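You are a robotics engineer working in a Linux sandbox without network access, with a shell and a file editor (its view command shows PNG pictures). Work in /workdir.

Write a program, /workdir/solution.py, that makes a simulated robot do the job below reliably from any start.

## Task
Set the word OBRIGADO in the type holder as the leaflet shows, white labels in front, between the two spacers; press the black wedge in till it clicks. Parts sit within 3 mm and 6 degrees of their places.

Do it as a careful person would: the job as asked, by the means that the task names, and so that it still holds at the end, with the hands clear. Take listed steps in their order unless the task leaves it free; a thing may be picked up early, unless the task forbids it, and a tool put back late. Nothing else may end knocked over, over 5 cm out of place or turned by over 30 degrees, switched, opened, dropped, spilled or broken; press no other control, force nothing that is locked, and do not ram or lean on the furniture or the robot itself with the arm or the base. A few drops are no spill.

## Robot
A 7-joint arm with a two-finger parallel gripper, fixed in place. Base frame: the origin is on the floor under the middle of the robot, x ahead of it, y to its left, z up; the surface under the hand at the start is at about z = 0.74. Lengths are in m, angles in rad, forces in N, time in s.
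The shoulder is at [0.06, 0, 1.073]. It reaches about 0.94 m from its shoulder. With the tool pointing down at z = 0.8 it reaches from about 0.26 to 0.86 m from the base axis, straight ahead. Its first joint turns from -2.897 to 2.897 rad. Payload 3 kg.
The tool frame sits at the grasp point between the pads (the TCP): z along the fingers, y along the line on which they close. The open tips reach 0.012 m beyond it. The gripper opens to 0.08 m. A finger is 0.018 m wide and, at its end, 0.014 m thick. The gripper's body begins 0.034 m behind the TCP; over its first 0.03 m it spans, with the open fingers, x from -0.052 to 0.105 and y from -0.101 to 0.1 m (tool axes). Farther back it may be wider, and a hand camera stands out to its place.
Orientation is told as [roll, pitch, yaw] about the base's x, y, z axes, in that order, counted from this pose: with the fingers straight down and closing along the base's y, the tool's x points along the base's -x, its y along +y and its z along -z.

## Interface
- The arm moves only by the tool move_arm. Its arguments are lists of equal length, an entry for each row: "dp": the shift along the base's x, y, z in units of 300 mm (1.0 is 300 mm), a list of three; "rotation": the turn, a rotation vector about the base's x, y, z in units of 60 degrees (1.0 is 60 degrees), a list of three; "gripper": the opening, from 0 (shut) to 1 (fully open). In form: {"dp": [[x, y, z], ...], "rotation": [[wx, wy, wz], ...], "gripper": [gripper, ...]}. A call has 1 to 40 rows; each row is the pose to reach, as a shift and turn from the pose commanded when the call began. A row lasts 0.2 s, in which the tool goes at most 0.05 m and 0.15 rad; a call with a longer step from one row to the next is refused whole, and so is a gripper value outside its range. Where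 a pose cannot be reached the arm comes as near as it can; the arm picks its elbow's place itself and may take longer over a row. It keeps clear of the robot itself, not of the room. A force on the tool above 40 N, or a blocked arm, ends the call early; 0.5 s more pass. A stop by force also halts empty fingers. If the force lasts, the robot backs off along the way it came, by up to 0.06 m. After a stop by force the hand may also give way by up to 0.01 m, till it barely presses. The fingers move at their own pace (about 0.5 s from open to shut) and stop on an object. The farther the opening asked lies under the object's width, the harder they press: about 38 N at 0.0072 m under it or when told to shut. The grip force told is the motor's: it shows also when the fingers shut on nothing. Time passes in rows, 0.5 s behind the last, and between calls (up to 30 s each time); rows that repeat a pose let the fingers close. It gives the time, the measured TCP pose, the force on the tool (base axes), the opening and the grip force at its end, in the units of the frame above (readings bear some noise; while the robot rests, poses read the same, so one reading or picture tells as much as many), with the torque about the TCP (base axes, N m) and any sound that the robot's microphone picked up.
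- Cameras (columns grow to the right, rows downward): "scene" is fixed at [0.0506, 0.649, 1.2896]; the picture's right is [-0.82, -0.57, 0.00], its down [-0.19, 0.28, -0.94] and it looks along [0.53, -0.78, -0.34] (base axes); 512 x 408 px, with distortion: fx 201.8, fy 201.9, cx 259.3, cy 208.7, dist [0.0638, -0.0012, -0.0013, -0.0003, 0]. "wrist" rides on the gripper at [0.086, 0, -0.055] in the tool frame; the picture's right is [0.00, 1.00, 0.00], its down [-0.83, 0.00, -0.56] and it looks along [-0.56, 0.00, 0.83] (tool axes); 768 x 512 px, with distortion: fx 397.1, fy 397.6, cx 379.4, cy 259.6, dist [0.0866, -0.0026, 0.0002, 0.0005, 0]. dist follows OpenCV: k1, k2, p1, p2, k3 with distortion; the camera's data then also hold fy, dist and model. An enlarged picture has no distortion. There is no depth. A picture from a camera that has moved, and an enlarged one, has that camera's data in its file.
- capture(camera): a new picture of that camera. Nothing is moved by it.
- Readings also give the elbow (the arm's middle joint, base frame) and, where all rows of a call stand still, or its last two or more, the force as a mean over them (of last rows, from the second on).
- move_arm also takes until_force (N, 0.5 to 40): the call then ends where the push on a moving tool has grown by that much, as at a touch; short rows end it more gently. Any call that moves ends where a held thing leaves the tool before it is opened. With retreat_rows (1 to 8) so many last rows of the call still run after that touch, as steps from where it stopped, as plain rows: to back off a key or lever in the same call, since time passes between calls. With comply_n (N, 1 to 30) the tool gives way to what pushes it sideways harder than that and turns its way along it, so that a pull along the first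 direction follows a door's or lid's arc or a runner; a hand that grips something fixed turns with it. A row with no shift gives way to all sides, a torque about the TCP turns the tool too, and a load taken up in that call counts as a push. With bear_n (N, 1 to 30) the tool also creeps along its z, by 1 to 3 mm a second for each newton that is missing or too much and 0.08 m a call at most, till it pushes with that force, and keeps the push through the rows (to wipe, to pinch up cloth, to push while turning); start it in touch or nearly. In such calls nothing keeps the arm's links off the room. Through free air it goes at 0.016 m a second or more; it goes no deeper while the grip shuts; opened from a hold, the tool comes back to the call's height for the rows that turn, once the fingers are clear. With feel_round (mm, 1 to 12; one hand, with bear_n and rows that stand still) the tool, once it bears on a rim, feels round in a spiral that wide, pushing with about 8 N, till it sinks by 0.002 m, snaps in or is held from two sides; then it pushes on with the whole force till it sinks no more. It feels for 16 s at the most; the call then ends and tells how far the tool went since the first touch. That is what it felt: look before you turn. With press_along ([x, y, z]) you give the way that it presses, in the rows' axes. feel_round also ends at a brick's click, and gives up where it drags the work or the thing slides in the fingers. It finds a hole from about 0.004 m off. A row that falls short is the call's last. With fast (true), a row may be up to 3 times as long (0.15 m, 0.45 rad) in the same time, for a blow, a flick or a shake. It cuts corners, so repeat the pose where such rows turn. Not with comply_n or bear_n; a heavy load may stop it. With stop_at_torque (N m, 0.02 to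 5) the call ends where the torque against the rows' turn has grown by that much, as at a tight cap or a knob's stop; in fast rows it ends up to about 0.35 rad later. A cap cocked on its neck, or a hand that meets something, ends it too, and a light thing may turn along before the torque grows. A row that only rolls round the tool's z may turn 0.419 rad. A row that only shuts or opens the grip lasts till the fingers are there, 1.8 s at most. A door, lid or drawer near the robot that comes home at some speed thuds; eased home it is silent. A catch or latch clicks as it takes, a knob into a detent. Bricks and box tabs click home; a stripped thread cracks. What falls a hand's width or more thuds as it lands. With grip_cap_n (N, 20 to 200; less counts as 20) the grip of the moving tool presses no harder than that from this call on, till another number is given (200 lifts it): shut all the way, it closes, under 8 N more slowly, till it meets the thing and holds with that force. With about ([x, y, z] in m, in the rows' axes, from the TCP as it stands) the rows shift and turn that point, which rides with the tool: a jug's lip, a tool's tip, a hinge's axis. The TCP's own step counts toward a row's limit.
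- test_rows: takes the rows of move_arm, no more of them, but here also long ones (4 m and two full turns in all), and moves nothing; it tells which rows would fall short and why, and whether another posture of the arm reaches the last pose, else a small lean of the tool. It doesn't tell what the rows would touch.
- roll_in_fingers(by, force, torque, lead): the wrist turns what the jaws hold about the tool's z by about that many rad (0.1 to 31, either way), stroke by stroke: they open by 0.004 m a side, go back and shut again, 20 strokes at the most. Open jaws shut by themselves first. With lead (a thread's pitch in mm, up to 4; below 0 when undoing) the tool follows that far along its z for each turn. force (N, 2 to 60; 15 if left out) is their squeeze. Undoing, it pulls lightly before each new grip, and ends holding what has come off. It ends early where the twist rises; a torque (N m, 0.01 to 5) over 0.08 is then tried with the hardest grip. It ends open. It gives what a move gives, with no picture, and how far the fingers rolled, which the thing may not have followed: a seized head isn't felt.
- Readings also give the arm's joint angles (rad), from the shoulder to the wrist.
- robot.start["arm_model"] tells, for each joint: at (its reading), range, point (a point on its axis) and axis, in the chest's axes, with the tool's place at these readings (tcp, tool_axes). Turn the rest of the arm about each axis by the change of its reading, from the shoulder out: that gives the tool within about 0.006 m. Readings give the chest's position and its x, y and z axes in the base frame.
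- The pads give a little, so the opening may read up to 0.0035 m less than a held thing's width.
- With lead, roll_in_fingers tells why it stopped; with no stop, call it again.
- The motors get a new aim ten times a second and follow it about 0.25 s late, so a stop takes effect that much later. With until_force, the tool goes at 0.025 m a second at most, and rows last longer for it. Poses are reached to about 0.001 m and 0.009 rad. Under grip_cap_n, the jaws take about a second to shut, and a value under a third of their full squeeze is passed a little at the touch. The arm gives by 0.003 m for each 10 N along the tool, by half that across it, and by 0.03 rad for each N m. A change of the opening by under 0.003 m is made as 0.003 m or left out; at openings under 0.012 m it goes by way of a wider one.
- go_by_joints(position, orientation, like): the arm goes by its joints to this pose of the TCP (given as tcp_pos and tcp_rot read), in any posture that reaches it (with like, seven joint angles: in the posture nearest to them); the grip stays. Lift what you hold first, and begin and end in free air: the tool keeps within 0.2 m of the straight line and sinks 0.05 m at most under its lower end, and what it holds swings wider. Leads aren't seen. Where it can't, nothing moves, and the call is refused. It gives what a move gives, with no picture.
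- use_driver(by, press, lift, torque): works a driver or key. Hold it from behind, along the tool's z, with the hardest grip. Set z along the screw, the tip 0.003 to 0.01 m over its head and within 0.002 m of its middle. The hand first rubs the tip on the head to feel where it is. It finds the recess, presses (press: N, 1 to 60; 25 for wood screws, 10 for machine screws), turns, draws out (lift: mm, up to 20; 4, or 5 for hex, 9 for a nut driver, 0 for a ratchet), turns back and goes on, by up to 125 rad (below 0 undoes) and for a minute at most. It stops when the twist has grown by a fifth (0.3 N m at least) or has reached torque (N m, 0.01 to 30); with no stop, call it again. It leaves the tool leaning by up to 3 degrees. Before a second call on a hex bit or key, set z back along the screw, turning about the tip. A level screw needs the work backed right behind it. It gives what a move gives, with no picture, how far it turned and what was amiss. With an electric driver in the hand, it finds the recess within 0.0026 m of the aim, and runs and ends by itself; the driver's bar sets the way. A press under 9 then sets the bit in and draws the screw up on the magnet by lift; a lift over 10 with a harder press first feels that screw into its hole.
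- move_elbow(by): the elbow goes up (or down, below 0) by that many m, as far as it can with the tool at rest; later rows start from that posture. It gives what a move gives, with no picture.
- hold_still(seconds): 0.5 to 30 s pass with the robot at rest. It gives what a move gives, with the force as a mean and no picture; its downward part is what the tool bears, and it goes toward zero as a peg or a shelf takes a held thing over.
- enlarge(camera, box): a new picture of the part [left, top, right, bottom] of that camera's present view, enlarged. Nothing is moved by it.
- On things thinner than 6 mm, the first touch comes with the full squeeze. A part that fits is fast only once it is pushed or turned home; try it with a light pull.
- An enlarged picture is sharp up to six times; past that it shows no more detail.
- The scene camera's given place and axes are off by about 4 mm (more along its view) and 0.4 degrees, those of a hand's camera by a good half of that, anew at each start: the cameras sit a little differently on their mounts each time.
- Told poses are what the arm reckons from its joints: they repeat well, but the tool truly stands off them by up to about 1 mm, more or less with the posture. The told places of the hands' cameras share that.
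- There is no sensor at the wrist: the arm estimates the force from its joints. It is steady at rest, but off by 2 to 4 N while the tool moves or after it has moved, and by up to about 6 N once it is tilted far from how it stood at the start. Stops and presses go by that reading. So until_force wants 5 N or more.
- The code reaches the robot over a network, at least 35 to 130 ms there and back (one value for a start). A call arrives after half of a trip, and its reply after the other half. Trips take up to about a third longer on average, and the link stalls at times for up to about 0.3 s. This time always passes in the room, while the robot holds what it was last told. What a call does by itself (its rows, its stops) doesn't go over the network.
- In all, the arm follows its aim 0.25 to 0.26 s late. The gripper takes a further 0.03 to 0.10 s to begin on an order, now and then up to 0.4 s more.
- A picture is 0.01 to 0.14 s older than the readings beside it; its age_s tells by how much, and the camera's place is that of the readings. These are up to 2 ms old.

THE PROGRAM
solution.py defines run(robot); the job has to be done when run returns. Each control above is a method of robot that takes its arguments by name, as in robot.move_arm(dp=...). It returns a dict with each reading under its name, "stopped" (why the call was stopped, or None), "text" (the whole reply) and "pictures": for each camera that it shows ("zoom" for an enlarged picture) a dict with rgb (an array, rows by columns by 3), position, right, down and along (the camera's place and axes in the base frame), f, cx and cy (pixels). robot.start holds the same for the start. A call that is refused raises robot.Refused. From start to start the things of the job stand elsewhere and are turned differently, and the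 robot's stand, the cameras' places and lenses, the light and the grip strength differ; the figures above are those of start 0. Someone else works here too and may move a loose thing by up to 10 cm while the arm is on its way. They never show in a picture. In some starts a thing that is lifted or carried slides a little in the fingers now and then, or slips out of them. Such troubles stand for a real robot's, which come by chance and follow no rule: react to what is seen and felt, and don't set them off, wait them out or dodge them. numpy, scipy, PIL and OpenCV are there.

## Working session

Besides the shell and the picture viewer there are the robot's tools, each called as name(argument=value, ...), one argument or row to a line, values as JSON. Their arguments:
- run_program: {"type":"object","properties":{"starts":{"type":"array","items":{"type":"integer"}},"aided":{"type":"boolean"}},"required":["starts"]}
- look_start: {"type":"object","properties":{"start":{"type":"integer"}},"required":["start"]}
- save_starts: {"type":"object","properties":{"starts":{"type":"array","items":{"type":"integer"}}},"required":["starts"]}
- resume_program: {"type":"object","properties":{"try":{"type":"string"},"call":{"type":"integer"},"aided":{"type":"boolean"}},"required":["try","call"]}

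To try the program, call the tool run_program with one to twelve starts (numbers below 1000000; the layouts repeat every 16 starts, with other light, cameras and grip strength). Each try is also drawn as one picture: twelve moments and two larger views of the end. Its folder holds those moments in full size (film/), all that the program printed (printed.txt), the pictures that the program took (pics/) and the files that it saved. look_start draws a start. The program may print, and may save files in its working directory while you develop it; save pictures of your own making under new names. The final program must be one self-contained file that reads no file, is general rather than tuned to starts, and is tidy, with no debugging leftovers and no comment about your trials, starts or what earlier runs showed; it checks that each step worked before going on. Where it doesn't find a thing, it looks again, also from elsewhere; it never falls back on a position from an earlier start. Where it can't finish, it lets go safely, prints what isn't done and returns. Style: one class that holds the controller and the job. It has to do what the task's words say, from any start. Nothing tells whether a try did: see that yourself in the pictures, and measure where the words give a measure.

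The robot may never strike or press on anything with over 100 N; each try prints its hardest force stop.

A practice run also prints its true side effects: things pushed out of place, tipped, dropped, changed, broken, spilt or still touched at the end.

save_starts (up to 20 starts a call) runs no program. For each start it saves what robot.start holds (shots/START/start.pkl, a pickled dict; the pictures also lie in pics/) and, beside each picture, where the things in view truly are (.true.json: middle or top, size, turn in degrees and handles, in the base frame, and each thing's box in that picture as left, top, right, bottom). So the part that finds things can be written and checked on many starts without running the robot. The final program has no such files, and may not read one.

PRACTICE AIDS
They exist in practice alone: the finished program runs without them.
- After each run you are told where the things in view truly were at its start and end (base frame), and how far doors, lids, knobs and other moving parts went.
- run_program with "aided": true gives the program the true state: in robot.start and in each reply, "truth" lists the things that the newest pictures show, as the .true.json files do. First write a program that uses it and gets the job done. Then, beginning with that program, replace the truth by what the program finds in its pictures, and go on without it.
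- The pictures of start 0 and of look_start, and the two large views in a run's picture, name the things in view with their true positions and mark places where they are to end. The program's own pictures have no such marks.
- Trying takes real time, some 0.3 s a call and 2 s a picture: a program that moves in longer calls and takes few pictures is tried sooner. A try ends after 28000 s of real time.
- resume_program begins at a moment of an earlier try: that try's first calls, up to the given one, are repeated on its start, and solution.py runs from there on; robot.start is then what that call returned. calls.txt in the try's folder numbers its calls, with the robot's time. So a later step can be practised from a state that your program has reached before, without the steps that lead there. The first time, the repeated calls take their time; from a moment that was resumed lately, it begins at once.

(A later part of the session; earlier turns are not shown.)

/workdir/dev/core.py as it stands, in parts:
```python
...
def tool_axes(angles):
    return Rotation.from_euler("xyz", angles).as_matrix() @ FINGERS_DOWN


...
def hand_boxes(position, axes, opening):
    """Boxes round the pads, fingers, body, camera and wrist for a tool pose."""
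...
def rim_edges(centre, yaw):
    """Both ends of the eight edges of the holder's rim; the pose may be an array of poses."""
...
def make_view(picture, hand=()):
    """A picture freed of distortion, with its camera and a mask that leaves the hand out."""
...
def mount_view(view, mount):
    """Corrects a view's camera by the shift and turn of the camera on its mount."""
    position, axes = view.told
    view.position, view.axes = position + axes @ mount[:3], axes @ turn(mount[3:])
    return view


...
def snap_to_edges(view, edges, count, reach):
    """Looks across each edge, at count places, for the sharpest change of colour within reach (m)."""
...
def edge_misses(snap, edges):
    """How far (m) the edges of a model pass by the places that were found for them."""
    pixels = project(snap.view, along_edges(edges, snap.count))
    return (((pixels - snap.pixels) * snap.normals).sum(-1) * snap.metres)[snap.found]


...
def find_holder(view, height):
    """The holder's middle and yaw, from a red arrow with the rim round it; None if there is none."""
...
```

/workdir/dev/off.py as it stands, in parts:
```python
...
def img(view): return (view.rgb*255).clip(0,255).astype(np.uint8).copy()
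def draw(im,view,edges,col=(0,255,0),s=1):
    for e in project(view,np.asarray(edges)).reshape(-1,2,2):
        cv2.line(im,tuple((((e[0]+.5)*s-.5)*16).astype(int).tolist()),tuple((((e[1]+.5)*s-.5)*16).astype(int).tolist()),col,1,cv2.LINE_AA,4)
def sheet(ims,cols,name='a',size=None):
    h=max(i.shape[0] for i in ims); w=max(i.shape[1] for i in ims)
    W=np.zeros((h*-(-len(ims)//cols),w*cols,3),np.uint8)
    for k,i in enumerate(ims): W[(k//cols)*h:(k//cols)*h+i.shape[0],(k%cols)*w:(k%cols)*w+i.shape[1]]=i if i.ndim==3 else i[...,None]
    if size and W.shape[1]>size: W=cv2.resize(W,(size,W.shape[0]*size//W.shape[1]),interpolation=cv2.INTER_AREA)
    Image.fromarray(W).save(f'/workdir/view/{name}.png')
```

run_program(
  starts=[4,9,10,11,12,13,14,15],
  aided=true,
)

```text
start 4: the program ran to its end; ended at 81 s after 52 calls; force stops 0; side effects: none; picture: runs/015_start4/film.png
truly, at the start (base frame, m): type spacer middle [0.561, 0.208, 0.749], turned -124.0 degrees; letter o type middle [0.766, -0.189, 0.76], turned -79.0 degrees; letter b type middle [0.804, 0.186, 0.76], turned -82.0 degrees; letter r type middle [0.711, -0.2, 0.76], turned -79.0 degrees; letter i type middle [0.756, 0.13, 0.76], turned -82.0 degrees; letter g type middle [0.749, 0.178, 0.76], turned -82.0 degrees; letter a type middle [0.798, 0.234, 0.76], turned -82.0 degrees; letter d type middle [0.811, 0.137, 0.76], turned -82.0 degrees; letter o type middle [0.776, -0.237, 0.76], turned -79.0 degrees; type spacer middle [0.562, 0.129, 0.749], turned -109.0 degrees; type wedge middle [0.541, -0.069, 0.748], turned -109.0 degrees; clear lock plate middle [0.643, 0.415, 0.748], turned -90.0 degrees
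truly, at the end (base frame, m): type spacer middle [0.561, 0.208, 0.749], turned -124.0 degrees; letter o type middle [0.766, -0.189, 0.76], turned -79.0 degrees; letter b type middle [0.804, 0.186, 0.76], turned -82.0 degrees; letter r type middle [0.711, -0.2, 0.76], turned -79.0 degrees; letter i type middle [0.756, 0.13, 0.76], turned -82.0 degrees; letter g type middle [0.749, 0.178, 0.76], turned -82.0 degrees; letter a type middle [0.798, 0.234, 0.76], turned -82.0 degrees; letter d type middle [0.811, 0.137, 0.76], turned -82.0 degrees; letter o type middle [0.776, -0.237, 0.76], turned -79.0 degrees; type spacer middle [0.562, 0.129, 0.749], turned -109.0 degrees; type wedge middle [0.541, -0.069, 0.748], turned -109.0 degrees; letter l type middle [0.756, -0.141, 0.76], turned -79.0 degrees; letter p type middle [0.701, -0.152, 0.76], turned -79.0 degrees; dark type rack middle [0.739, -0.194, 0.745], turned -79.0 degrees; letter u type middle [0.721, -0.248, 0.76], turned -79.0 degrees; type leaflet middle [0.976, -0.021, 0.873], turned -90.0 degrees
mount [ 0.0022  0.0004 -0.001  -0.0039  0.002   0.0073] holder [ 0.6423 -0.0015  0.7711] 269.46 n 613 550 0.00021 pics 7

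start 9: the program ran to its end; ended at 77 s after 52 calls; force stops 0; side effects: none; picture: runs/015_start9/film.png
truly, at the start (base frame, m): type spacer middle [0.542, 0.204, 0.749], turned -84.0 degrees; letter o type middle [0.742, -0.095, 0.76], turned -77.0 degrees; letter b type middle [0.78, 0.261, 0.76], turned -76.0 degrees; letter r type middle [0.688, -0.108, 0.76], turned -77.0 degrees; letter i type middle [0.737, 0.199, 0.76], turned -76.0 degrees; letter g type middle [0.725, 0.247, 0.76], turned -76.0 degrees; letter a type middle [0.768, 0.308, 0.76], turned -76.0 degrees; letter d type middle [0.792, 0.213, 0.76], turned -76.0 degrees; letter o type middle [0.753, -0.143, 0.76], turned -77.0 degrees; type spacer middle [0.571, 0.306, 0.749], turned 143.0 degrees; type wedge middle [0.502, 0.161, 0.748], turned 134.0 degrees; letter p type middle [0.676, -0.06, 0.76], turned -77.0 degrees; letter e type middle [0.713, 0.295, 0.76], turned -76.0 degrees; letter l type middle [0.731, -0.047, 0.76], turned -77.0 degrees; light type rack middle [0.752, 0.254, 0.745], turned -76.0 degrees; dark type rack middle [0.715, -0.102, 0.745], turned -77.0 degrees
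truly, at the end (base frame, m): type spacer middle [0.542, 0.204, 0.749], turned -84.0 degrees; letter o type middle [0.742, -0.095, 0.76], turned -77.0 degrees; letter b type middle [0.78, 0.261, 0.76], turned -76.0 degrees; letter r type middle [0.688, -0.108, 0.76], turned -77.0 degrees; letter i type middle [0.737, 0.199, 0.76], turned -76.0 degrees; letter g type middle [0.725, 0.247, 0.76], turned -76.0 degrees; letter a type middle [0.768, 0.308, 0.76], turned -76.0 degrees; letter d type middle [0.792, 0.213, 0.76], turned -76.0 degrees; letter o type middle [0.753, -0.143, 0.76], turned -77.0 degrees; type spacer middle [0.571, 0.306, 0.749], turned 143.0 degrees; type wedge middle [0.502, 0.161, 0.748], turned 134.0 degrees; letter u type middle [0.699, -0.156, 0.76], turned -77.0 degrees; dark type rack middle [0.715, -0.102, 0.745], turned -77.0 degrees; letter p type middle [0.676, -0.06, 0.76], turned -77.0 degrees; letter l type middle [0.731, -0.047, 0.76], turned -77.0 degrees; type leaflet middle [0.95, 0.18, 0.873], turned -92.0 degrees
mount [ 0.      0.0028  0.0019  0.0014  0.0008 -0.0008] holder [0.6431 0.0993 0.7729] 270.0 n 605 536 0.0002 pics 7
  ! None [0.766, 0.2088, 0.9589] [0.001, 0.302, -0.002] ['out of reach, approached as far as the arm can: row 5 (row 5: the arm is stretched; short by 0.023 m and 0.0 rad)']

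start 10: the program ran to its end; ended at 79 s after 52 calls; force stops 0; side effects: none; picture: runs/015_start10/film.png
truly, at the start (base frame, m): type spacer middle [0.439, 0.224, 0.749], turned -89.0 degrees; letter o type middle [0.786, -0.056, 0.76], turned -92.0 degrees; letter b type middle [0.769, 0.276, 0.76], turned -105.0 degrees; letter r type middle [0.73, -0.054, 0.76], turned -92.0 degrees; letter i type middle [0.702, 0.243, 0.76], turned -105.0 degrees; letter g type middle [0.715, 0.291, 0.76], turned -105.0 degrees; letter a type middle [0.782, 0.323, 0.76], turned -105.0 degrees; letter d type middle [0.756, 0.229, 0.76], turned -105.0 degrees; letter o type middle [0.784, -0.105, 0.76], turned -92.0 degrees; type spacer middle [0.612, 0.337, 0.749], turned -109.0 degrees; type wedge middle [0.635, -0.059, 0.748], turned -148.0 degrees; letter p type middle [0.731, -0.005, 0.76], turned -92.0 degrees; letter u type middle [0.728, -0.103, 0.76], turned -92.0 degrees
truly, at the end (base frame, m): type spacer middle [0.439, 0.224, 0.749], turned -89.0 degrees; letter o type middle [0.786, -0.056, 0.76], turned -92.0 degrees; letter b type middle [0.769, 0.276, 0.76], turned -105.0 degrees; letter r type middle [0.73, -0.054, 0.76], turned -92.0 degrees; letter i type middle [0.702, 0.243, 0.76], turned -105.0 degrees; letter g type middle [0.715, 0.291, 0.76], turned -105.0 degrees; letter a type middle [0.782, 0.323, 0.76], turned -105.0 degrees; letter d type middle [0.756, 0.229, 0.76], turned -105.0 degrees; letter o type middle [0.784, -0.105, 0.76], turned -92.0 degrees; type spacer middle [0.612, 0.337, 0.749], turned -109.0 degrees; type wedge middle [0.635, -0.059, 0.748], turned -148.0 degrees; letter e type middle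 [0.727, 0.338, 0.76], turned -105.0 degrees; light type rack middle [0.742, 0.283, 0.745], turned -105.0 degrees; spindle knob middle [0.769, 0.473, 0.782], turned -90.0 degrees; spacer sleeve middle [0.709, 0.475, 0.76], turned -90.0 degrees; knob board middle [0.743, 0.505, 0.757], turned -90.0 degrees
mount [-0.0044  0.0001  0.0043 -0.0096  0.018  -0.0108] holder [0.5926 0.1053 0.7711] 271.22 n 571 422 0.00022 pics 7

start 11: the program ran to its end; ended at 80 s after 52 calls; force stops 0; side effects: none; picture: runs/015_start11/film.png
truly, at the start (base frame, m): type spacer middle [0.528, 0.381, 0.749], turned -128.0 degrees; letter o type middle [0.672, -0.043, 0.76], turned -69.0 degrees; letter b type middle [0.735, 0.267, 0.76], turned -94.0 degrees; letter r type middle [0.62, -0.063, 0.76], turned -69.0 degrees; letter i type middle [0.675, 0.222, 0.76], turned -94.0 degrees; letter g type middle [0.679, 0.271, 0.76], turned -94.0 degrees; letter a type middle [0.738, 0.316, 0.76], turned -94.0 degrees; letter d type middle [0.731, 0.218, 0.76], turned -94.0 degrees; letter o type middle [0.69, -0.089, 0.76], turned -69.0 degrees; type spacer middle [0.564, 0.316, 0.749], turned 145.0 degrees; type wedge middle [0.741, 0.145, 0.748], turned 63.0 degrees; letter p type middle [0.602, -0.017, 0.76], turned -69.0 degrees; letter l type middle [0.654, 0.003, 0.76], turned -69.0 degrees; letter u type middle [0.637, -0.109, 0.76], turned -69.0 degrees; dark type rack middle [0.646, -0.053, 0.745], turned -69.0 degrees; light type rack middle [0.707, 0.269, 0.745], turned -94.0 degrees
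truly, at the end (base frame, m): type spacer middle [0.528, 0.381, 0.749], turned -128.0 degrees; letter o type middle [0.672, -0.043, 0.76], turned -69.0 degrees; letter b type middle [0.735, 0.267, 0.76], turned -94.0 degrees; letter r type middle [0.62, -0.063, 0.76], turned -69.0 degrees; letter i type middle [0.675, 0.222, 0.76], turned -94.0 degrees; letter g type middle [0.679, 0.271, 0.76], turned -94.0 degrees; letter a type middle [0.738, 0.316, 0.76], turned -94.0 degrees; letter d type middle [0.731, 0.218, 0.76], turned -94.0 degrees; letter o type middle [0.69, -0.089, 0.76], turned -69.0 degrees; type spacer middle [0.564, 0.316, 0.749], turned 145.0 degrees; type wedge middle [0.741, 0.145, 0.748], turned 63.0 degrees; light type rack middle [0.707, 0.269, 0.745], turned -94.0 degrees; letter e type middle [0.683, 0.32, 0.76], turned -94.0 degrees; type leaflet middle [0.905, 0.095, 0.873], turned -88.0 degrees; letter l type middle [0.654, 0.003, 0.76], turned -69.0 degrees; spindle knob middle [0.769, 0.523, 0.782], turned -90.0 degrees
mount [ 0.0001 -0.0024 -0.0005 -0.0024  0.0024 -0.0013] holder [0.5927 0.1505 0.7717] 269.82 n 710 693 0.00015 pics 7

start 12: the program ran to its end; ended at 80 s after 52 calls; force stops 0; side effects: none; picture: runs/015_start12/film.png
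truly, at the start (base frame, m): type spacer middle [0.518, 0.302, 0.749], turned -86.0 degrees; letter o type middle [0.745, 0.098, 0.76], turned -77.0 degrees; letter b type middle [0.732, 0.378, 0.76], turned -85.0 degrees; letter r type middle [0.691, 0.085, 0.76], turned -77.0 degrees; letter i type middle [0.681, 0.324, 0.76], turned -85.0 degrees; letter g type middle [0.676, 0.373, 0.76], turned -85.0 degrees; letter a type middle [0.728, 0.426, 0.76], turned -85.0 degrees; letter d type middle [0.736, 0.329, 0.76], turned -85.0 degrees; letter o type middle [0.756, 0.05, 0.76], turned -77.0 degrees; type spacer middle [0.512, 0.364, 0.749], turned -66.0 degrees; type wedge middle [0.482, 0.17, 0.748], turned -33.0 degrees; letter u type middle [0.702, 0.037, 0.76], turned -77.0 degrees; letter p type middle [0.679, 0.132, 0.76], turned -77.0 degrees; dark type rack middle [0.718, 0.091, 0.745], turned -77.0 degrees
truly, at the end (base frame, m): type spacer middle [0.518, 0.302, 0.749], turned -86.0 degrees; letter o type middle [0.745, 0.098, 0.76], turned -77.0 degrees; letter b type middle [0.732, 0.378, 0.76], turned -85.0 degrees; letter r type middle [0.691, 0.085, 0.76], turned -77.0 degrees; letter i type middle [0.681, 0.324, 0.76], turned -85.0 degrees; letter g type middle [0.676, 0.373, 0.76], turned -85.0 degrees; letter a type middle [0.728, 0.426, 0.76], turned -85.0 degrees; letter d type middle [0.736, 0.329, 0.76], turned -85.0 degrees; letter o type middle [0.756, 0.05, 0.76], turned -77.0 degrees; type spacer middle [0.512, 0.364, 0.749], turned -66.0 degrees; type wedge middle [0.482, 0.17, 0.748], turned -33.0 degrees; letter u type middle [0.702, 0.037, 0.76], turned -77.0 degrees; dark type rack middle [0.718, 0.091, 0.745], turned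 -77.0 degrees; letter p type middle [0.679, 0.132, 0.76], turned -77.0 degrees; letter l type middle [0.734, 0.145, 0.76], turned -77.0 degrees; type leaflet middle [0.92, 0.225, 0.873], turned -89.0 degrees
mount [-0.0013  0.0012  0.0013 -0.0043 -0.0002  0.0083] holder [0.5935 0.2007 0.772 ] 269.73 n 687 662 0.00017 pics 7
  ! None [0.718, 0.3411, 0.9577] [-0.002, 0.302, -0.005] ['out of reach, approached as far as the arm can: row 5 (row 5: the arm is stretched; short by 0.019 m and 0.0 rad)']

start 13: the program ran to its end; ended at 78 s after 52 calls; force stops 0; side effects: none; picture: runs/015_start13/film.png
truly, at the start (base frame, m): type spacer middle [0.492, -0.601, 0.749], turned -170.0 degrees; letter o type middle [0.148, -0.693, 0.76], turned -162.0 degrees; letter b type middle [0.384, -0.687, 0.76], turned -179.0 degrees; letter r type middle [0.131, -0.64, 0.76], turned -162.0 degrees; letter i type middle [0.333, -0.632, 0.76], turned -179.0 degrees; letter g type middle [0.382, -0.631, 0.76], turned -179.0 degrees; letter a type middle [0.433, -0.686, 0.76], turned -179.0 degrees; letter d type middle [0.335, -0.688, 0.76], turned -179.0 degrees; letter o type middle [0.101, -0.708, 0.76], turned -162.0 degrees; type spacer middle [0.408, -0.509, 0.749], turned 164.0 degrees; type wedge middle [0.264, -0.446, 0.748], turned -154.0 degrees
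truly, at the end (base frame, m): type spacer middle [0.492, -0.601, 0.749], turned -170.0 degrees; letter o type middle [0.148, -0.693, 0.76], turned -162.0 degrees; letter b type middle [0.384, -0.687, 0.76], turned -179.0 degrees; letter r type middle [0.131, -0.64, 0.76], turned -162.0 degrees; letter i type middle [0.333, -0.632, 0.76], turned -179.0 degrees; letter g type middle [0.382, -0.631, 0.76], turned -179.0 degrees; letter a type middle [0.433, -0.686, 0.76], turned -179.0 degrees; letter d type middle [0.335, -0.688, 0.76], turned -179.0 degrees; letter o type middle [0.101, -0.708, 0.76], turned -162.0 degrees; type spacer middle [0.408, -0.509, 0.749], turned 164.0 degrees; type wedge middle [0.264, -0.446, 0.748], turned -154.0 degrees; letter u type middle [0.084, -0.655, 0.76], turned -162.0 degrees; dark type rack middle [0.139, -0.666, 0.745], turned -162.0 degrees; letter l type middle [0.195, -0.678, 0.76], turned -162.0 degrees; letter p type middle [0.177, -0.624, 0.76], turned -162.0 degrees; type leaflet middle [0.246, -0.874, 0.873], turned 178.0 degrees
mount [ 0.0001  0.0008 -0.0029 -0.0003 -0.0019  0.009 ] holder [ 0.2512 -0.5428  0.7713] 179.59 n 652 606 0.00016 pics 7
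  ! None [0.3802, -0.6672, 0.9574] [0.0, 0.302, -1.576] ['out of reach, approached as far as the arm can: row 5 (row 5: the arm is stretched; short by 0.03 m and 0.0 rad)']

start 14: the program ran to its end; ended at 79 s after 52 calls; force stops 0; side effects: none; picture: runs/015_start14/film.png
truly, at the start (base frame, m): type spacer middle [0.553, 0.144, 0.749], turned -56.0 degrees; letter o type middle [0.819, -0.019, 0.76], turned -101.0 degrees; letter b type middle [0.828, 0.191, 0.76], turned -80.0 degrees; letter r type middle [0.764, -0.008, 0.76], turned -101.0 degrees; letter i type middle [0.781, 0.133, 0.76], turned -80.0 degrees; letter g type middle [0.773, 0.181, 0.76], turned -80.0 degrees; letter a type middle [0.819, 0.239, 0.76], turned -80.0 degrees; letter d type middle [0.837, 0.143, 0.76], turned -80.0 degrees; letter o type middle [0.81, -0.067, 0.76], turned -101.0 degrees; type spacer middle [0.703, 0.156, 0.749], turned -98.0 degrees; type wedge middle [0.731, -0.269, 0.748], turned 171.0 degrees
truly, at the end (base frame, m): type spacer middle [0.553, 0.144, 0.749], turned -56.0 degrees; letter o type middle [0.819, -0.019, 0.76], turned -101.0 degrees; letter b type middle [0.828, 0.191, 0.76], turned -80.0 degrees; letter r type middle [0.764, -0.008, 0.76], turned -101.0 degrees; letter i type middle [0.781, 0.133, 0.76], turned -80.0 degrees; letter g type middle [0.773, 0.181, 0.76], turned -80.0 degrees; letter a type middle [0.819, 0.239, 0.76], turned -80.0 degrees; letter d type middle [0.837, 0.143, 0.76], turned -80.0 degrees; letter o type middle [0.81, -0.067, 0.76], turned -101.0 degrees; type spacer middle [0.703, 0.156, 0.749], turned -98.0 degrees; type wedge middle [0.731, -0.269, 0.748], turned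 171.0 degrees; letter l type middle [0.828, 0.03, 0.76], turned -101.0 degrees; light type rack middle [0.8, 0.186, 0.745], turned -80.0 degrees; letter p type middle [0.773, 0.04, 0.76], turned -101.0 degrees; letter e type middle [0.764, 0.229, 0.76], turned -80.0 degrees; type leaflet middle [0.98, 0.026, 0.873], turned -91.0 degrees
mount [-0.0007 -0.0027  0.0071  0.0008  0.004  -0.0008] holder [0.6429 0.0489 0.7719] 270.28 n 613 531 0.00021 pics 7
  ! None [0.7654, 0.213, 0.9575] [0.003, 0.297, 0.005] ['out of reach, approached as far as the arm can: row 6 (row 6: the arm is stretched; short by 0.023 m and 0.0 rad)']

start 15: the program ran to its end; ended at 78 s after 52 calls; force stops 0; side effects: none; picture: runs/015_start15/film.png
truly, at the start (base frame, m): type spacer middle [0.626, 0.211, 0.749], turned -95.0 degrees; letter o type middle [0.791, -0.12, 0.76], turned -90.0 degrees; letter b type middle [0.811, 0.13, 0.76], turned -106.0 degrees; letter r type middle [0.737, -0.11, 0.76], turned 3.0 degrees; letter i type middle [0.744, 0.098, 0.76], turned -106.0 degrees; letter g type middle [0.757, 0.145, 0.76], turned -106.0 degrees; letter a type middle [0.825, 0.177, 0.76], turned -106.0 degrees; letter d type middle [0.798, 0.083, 0.76], turned -106.0 degrees; letter o type middle [0.791, -0.169, 0.76], turned -90.0 degrees; type spacer middle [0.563, 0.17, 0.749], turned -127.0 degrees; type wedge middle [0.554, -0.022, 0.748], turned -173.0 degrees
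truly, at the end (base frame, m): type spacer middle [0.626, 0.211, 0.749], turned -95.0 degrees; letter o type middle [0.791, -0.12, 0.76], turned -90.0 degrees; letter b type middle [0.811, 0.13, 0.76], turned -106.0 degrees; letter r type middle [0.737, -0.11, 0.76], turned 3.0 degrees; letter i type middle [0.744, 0.098, 0.76], turned -106.0 degrees; letter g type middle [0.757, 0.145, 0.76], turned -106.0 degrees; letter a type middle [0.825, 0.177, 0.76], turned -106.0 degrees; letter d type middle [0.798, 0.083, 0.76], turned -106.0 degrees; letter o type middle [0.791, -0.169, 0.76], turned -90.0 degrees; type spacer middle [0.563, 0.17, 0.749], turned -127.0 degrees; type wedge middle [0.554, -0.022, 0.748], turned -173.0 degrees; letter p type middle [0.735, -0.071, 0.76], turned -90.0 degrees; letter l type middle [0.791, -0.071, 0.76], turned -90.0 degrees; letter u type middle [0.735, -0.169, 0.76], turned -90.0 degrees; dark type rack middle [0.763, -0.12, 0.745], turned -90.0 degrees; type leaflet middle [0.974, -0.035, 0.873], turned -91.0 degrees
mount [-0.0015 -0.0005  0.0034 -0.0013  0.0018  0.0024] holder [0.6427 0.0005 0.7723] 270.07 n 650 604 0.00017 pics 7
```

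```bash
cd /workdir && mkdir -p data && for d in runs/013* runs/014* runs/015*; do [ -f $d/data.pkl ] && mv $d/data.pkl data/${d##*start}.pkl; done; ls -la data; du -sh runs; df -h . | tail -1; cat >> dev/off.py <<'E'
def data(n): return pickle.load(open(f'/workdir/data/{n}.pkl','rb'))
def view_of(p): return make_view(p['pic'],hand_boxes(np.array(p['pos']),tool_axes(p['rot']),p['w'])[:4])
E
cat > /tmp/t1.py <<'E'
exec(open('/workdir/dev/off.py').read())
D=data(10)
V=[view_of(p) for p in D['pics'][:7]]
c,y=find_holder(V[0],0.772); print(c,np.degrees(y))
state=np.r_[np.zeros(6),c,y]
views=[]
for v in V[1:]:
    views.append(v)
    for reach in (0.005, 0.003, 0.0015, 0.001):
        snaps = [snap_to_edges(mount_view(v, state[:6]), rim_edges(state[6:9], state[9]), 16, reach) for v in views]
        def misses(s):
            for snap in snaps: mount_view(snap.view, s[:6])
            return np.concatenate([edge_misses(snap, rim_edges(s[6:9], s[9])) for snap in snaps])
        def cost(s): return np.r_[misses(s) / (0.3 * reach), np.repeat(s[:6] / np.repeat([0.012, 0.016], 3), 4)]
        state = least_squares(cost, state, loss="cauchy", x_scale=1e-3).x
    m=misses(state); print(state,len(m),(abs(m)<.0005).sum())
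ims=[]
for s in snaps:
    im=img(s.view); draw(im,s.view,rim_edges(state[6:9],state[9])); ims.append(im)
sheet(ims,2)
E
python /tmp/t1.py
```

```text
total 461960
drwxr-xr-x 2 agent agent     4096 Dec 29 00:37 .
drwxr-xr-x 9 agent agent     4096 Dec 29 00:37 ..
-rw-r--r-- 1 agent agent 29562158 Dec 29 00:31 0.pkl
-rw-r--r-- 1 agent agent 29562324 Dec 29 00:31 1.pkl
-rw-r--r-- 1 agent agent 29562158 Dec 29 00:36 10.pkl
-rw-r--r-- 1 agent agent 29562307 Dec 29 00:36 11.pkl
-rw-r--r-- 1 agent agent 29562027 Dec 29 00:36 12.pkl
-rw-r--r-- 1 agent agent 29562184 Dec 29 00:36 13.pkl
-rw-r--r-- 1 agent agent 29561771 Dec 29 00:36 14.pkl
-rw-r--r-- 1 agent agent 29562042 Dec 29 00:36 15.pkl
-rw-r--r-- 1 agent agent 29561906 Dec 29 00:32 2.pkl
-rw-r--r-- 1 agent agent 29562061 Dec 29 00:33 3.pkl
-rw-r--r-- 1 agent agent 29562042 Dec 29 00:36 4.pkl
-rw-r--r-- 1 agent agent 29562069 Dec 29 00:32 5.pkl
-rw-r--r-- 1 agent agent 29562159 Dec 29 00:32 6.pkl
-rw-r--r-- 1 agent agent 29562029 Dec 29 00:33 7.pkl
-rw-r--r-- 1 agent agent 29562157 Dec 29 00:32 8.pkl
-rw-r--r-- 1 agent agent 29562169 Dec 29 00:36 9.pkl
491M	runs
/dev/vda        252G  2.4G   79G   3% /
[0.5874 0.1043 0.772 ] 270.0
[ 0.      0.     -0.     -0.0435  0.0047  0.0032  0.5966  0.1063  0.7807  4.7136] 114 101
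[-0.     -0.0111  0.0018 -0.0466  0.0076  0.0045  0.5891  0.1072  0.7734  4.7121] 225 186
[-0.0026 -0.0023  0.0055 -0.0163  0.0106  0.0074  0.5921  0.1054  0.7703  4.7117] 322 235
[-0.0049 -0.0005  0.0049 -0.0104  0.0185 -0.0108  0.5924  0.105   0.7704  4.7342] 417 313
[-0.0035  0.0002  0.0053 -0.0059  0.0154 -0.0151  0.5922  0.1054  0.77    4.7367] 503 353
[-0.0044  0.0001  0.0043 -0.0096  0.018  -0.0108  0.5926  0.1053  0.7711  4.7337] 571 422
```

View /workdir/view/a.png

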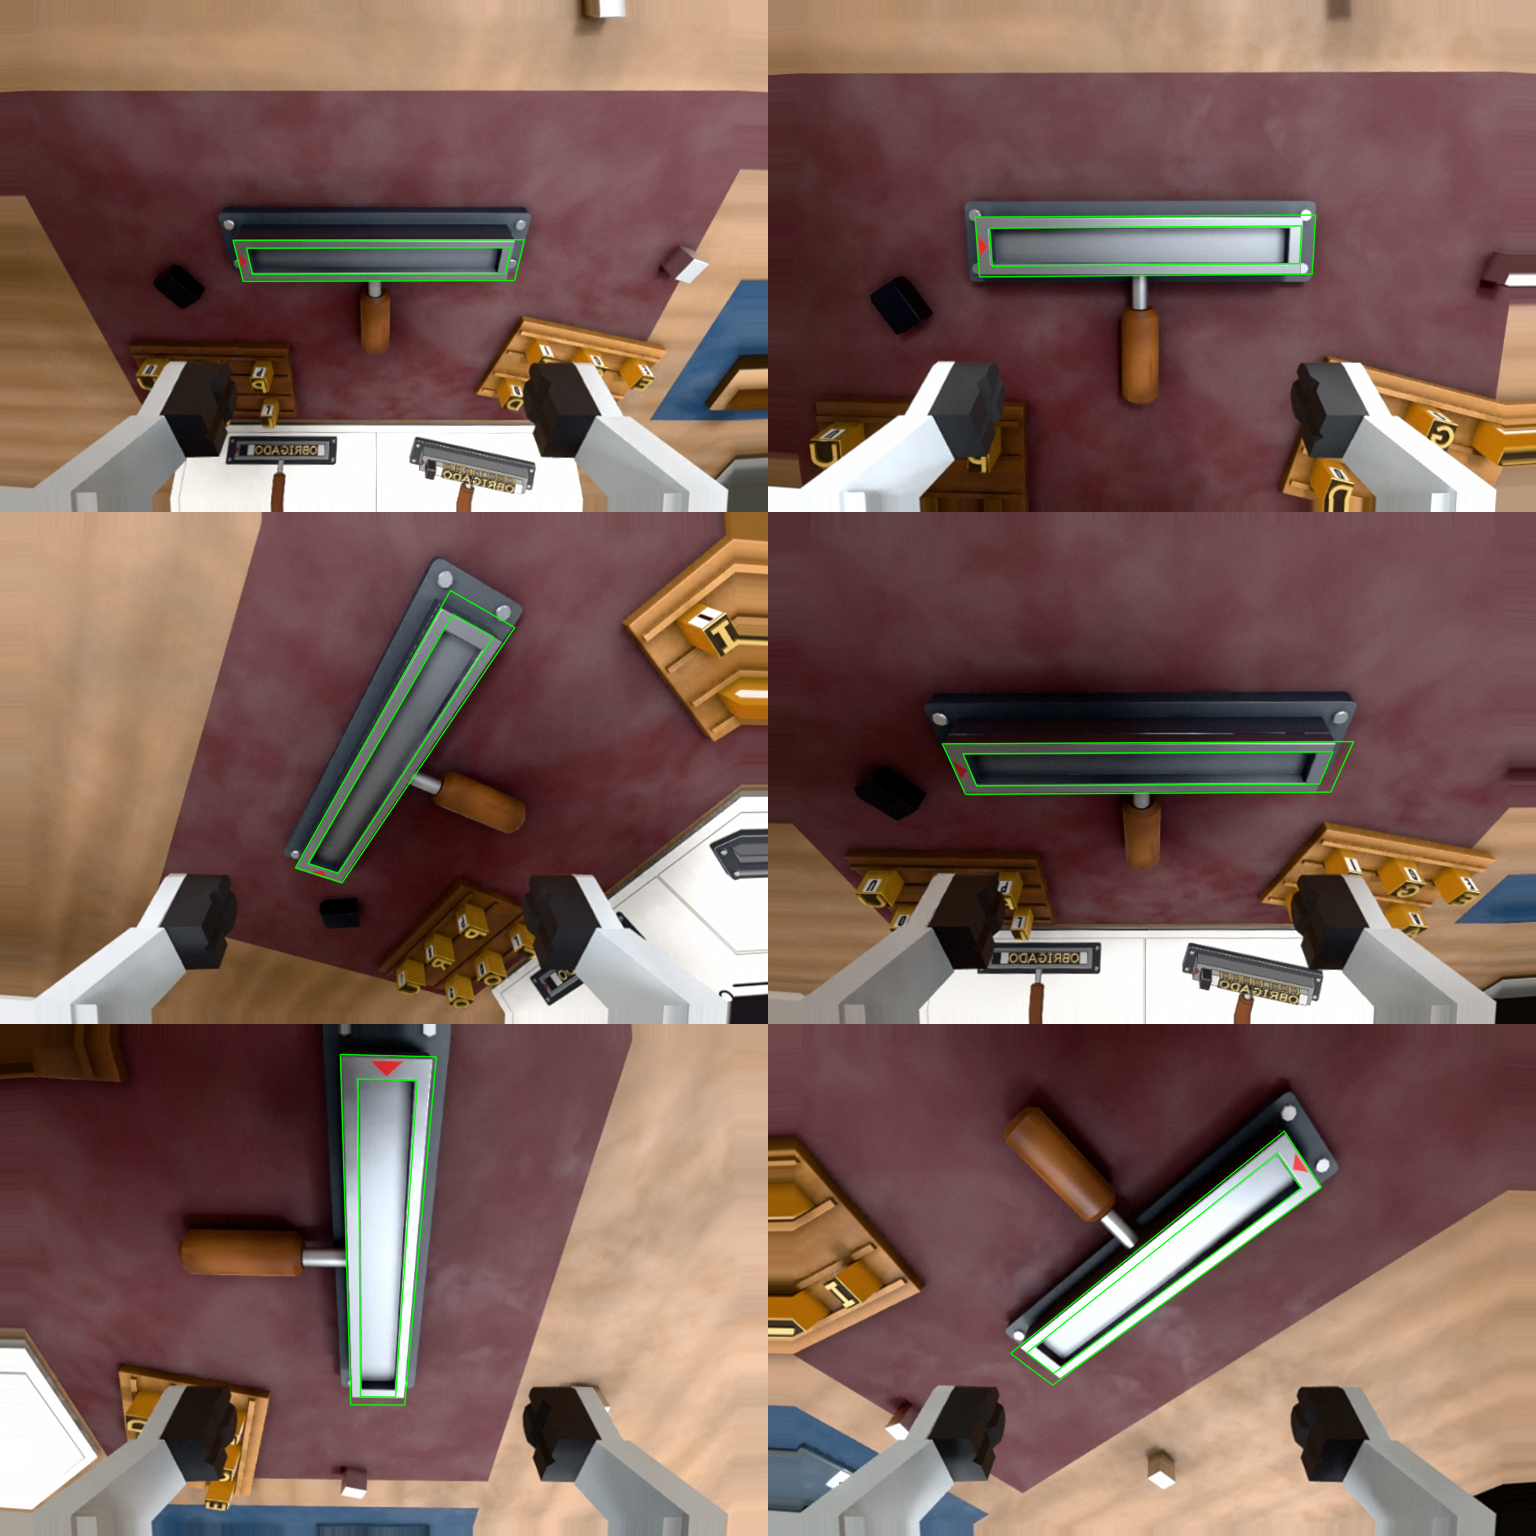

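```bash
cd /workdir && cat > /tmp/t1.py <<'E'
exec(open('/workdir/dev/off.py').read())
D=data(10)
sheet([img(view_of(p)) for p in D['pics'] if p['tag']=='survey'],2,'a')
ims=[]
for n in range(16):
    D=data(n)
    for p in D['pics']:
        if isinstance(p['tag'],dict) and not p['tag']['name'].startswith('letter'):
            ims.append(cv2.resize(p['pic']['rgb'][96:416,224:544],(128,128),interpolation=cv2.INTER_AREA))
sheet(ims,12,'b')
E
python /tmp/t1.py
```

```text
(no output)
```

View /workdir/view/a.png

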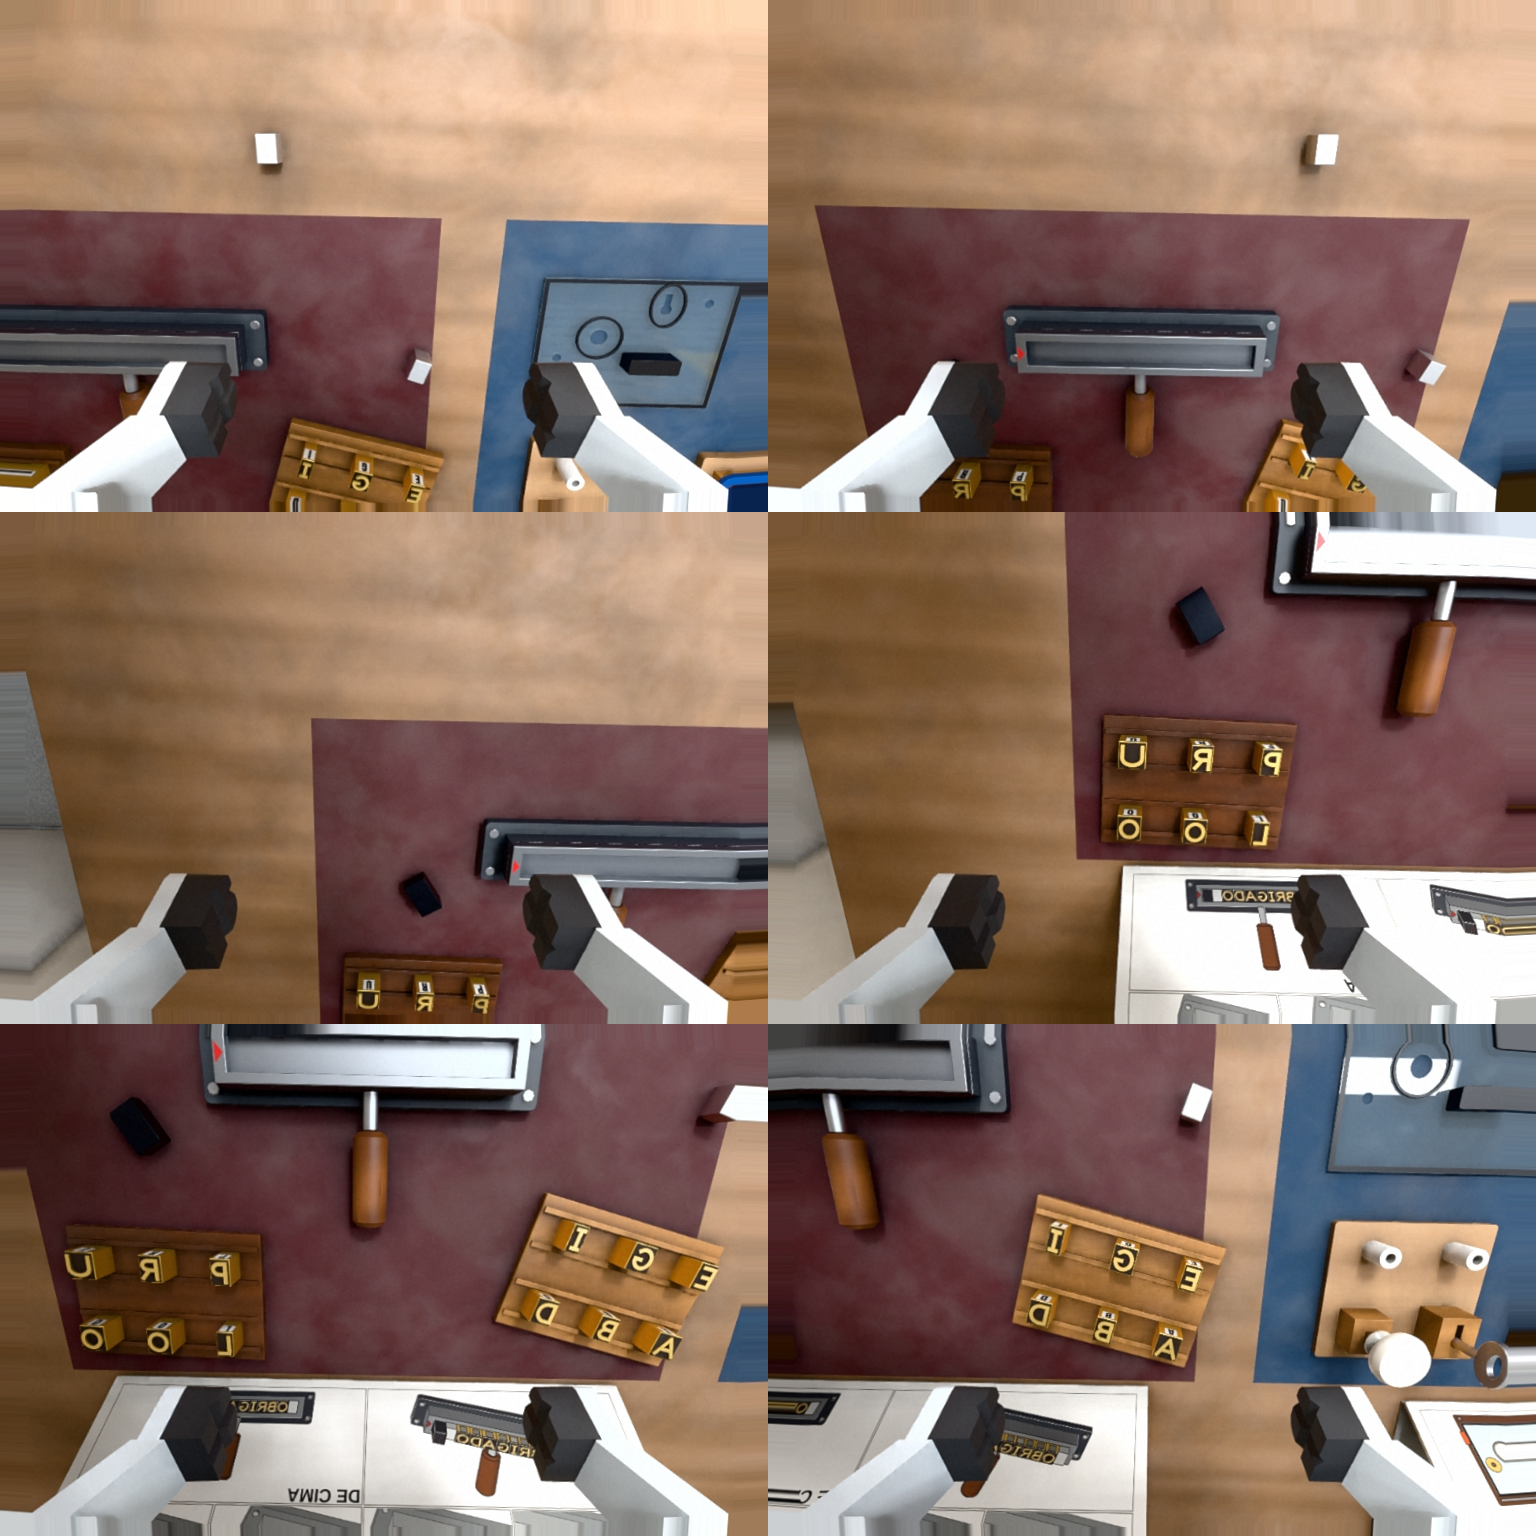

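View /workdir/view/b.png

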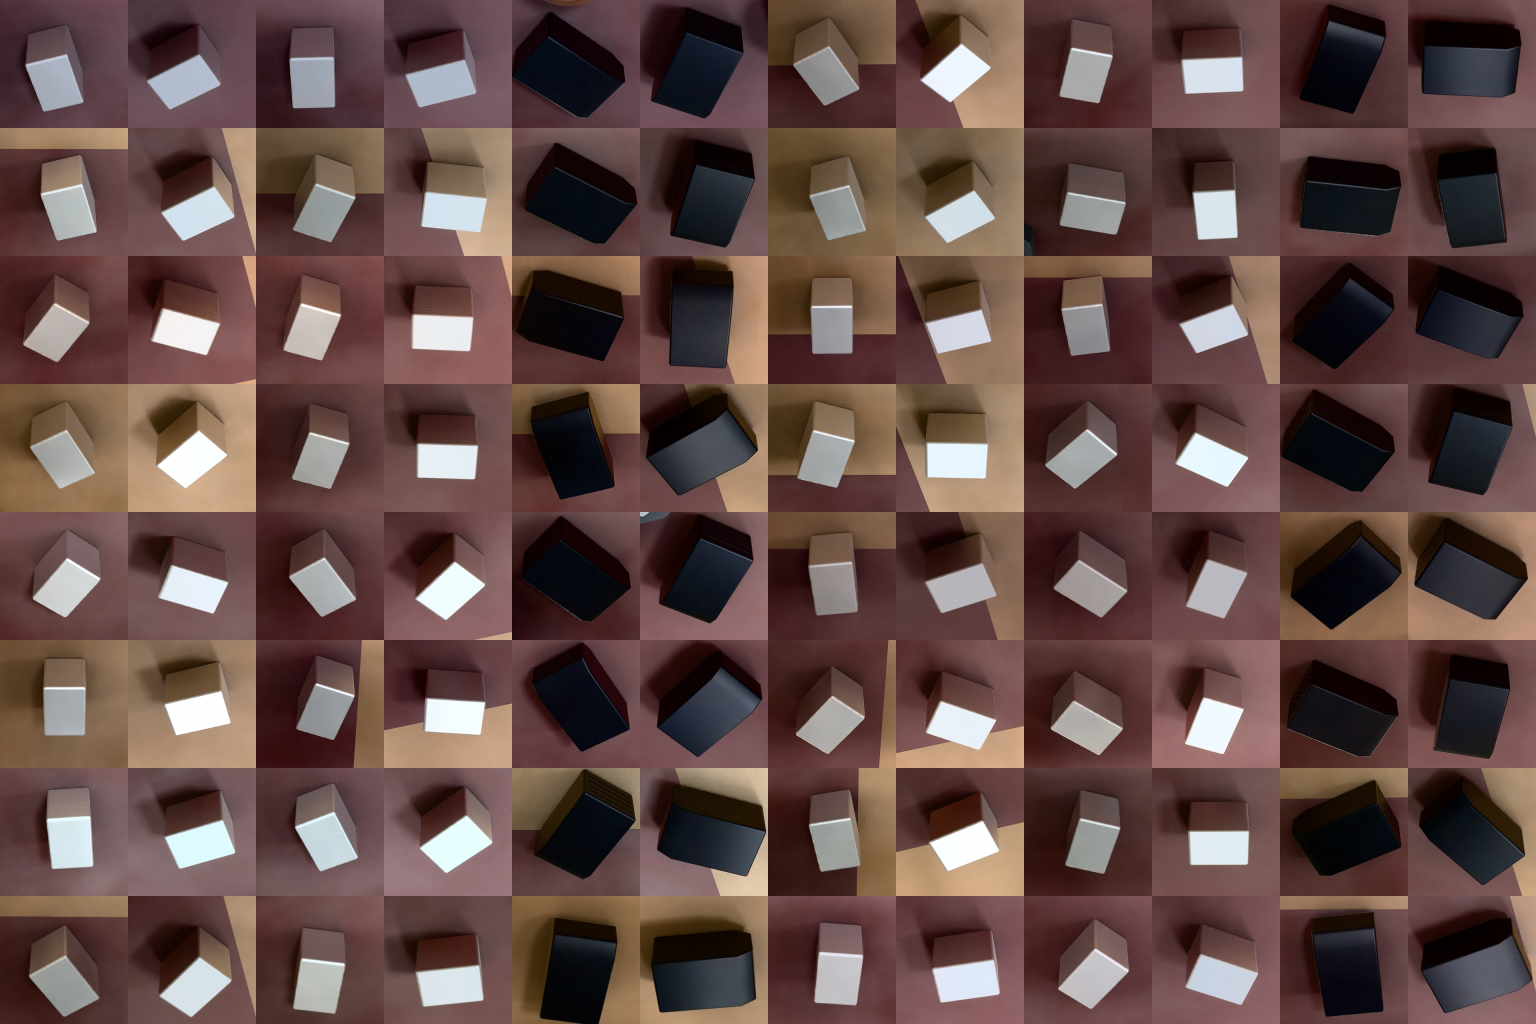

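```bash
cd /workdir && cat > /tmp/t1.py <<'E'
exec(open('/workdir/dev/off.py').read())
ims=[]
for n in range(0,16,2):
    D=data(n)
    for p in D['pics']:
        if isinstance(p['tag'],dict) and p['tag']['name'].startswith('letter'):
            ims.append(cv2.resize(p['pic']['rgb'][96:416,224:544],(192,192),interpolation=cv2.INTER_AREA))
sheet(ims,8,'b')
print(D['things'][0])
E
python /tmp/t1.py
```

```text
{'name': 'type spacer', 'centre': [0.553, 0.144, 0.749], 'size': [0.014, 0.02, 0.019], 'yaw': -56.0, 'tilt': 0, 'foot_top_z': [0.74, 0.759]}
```

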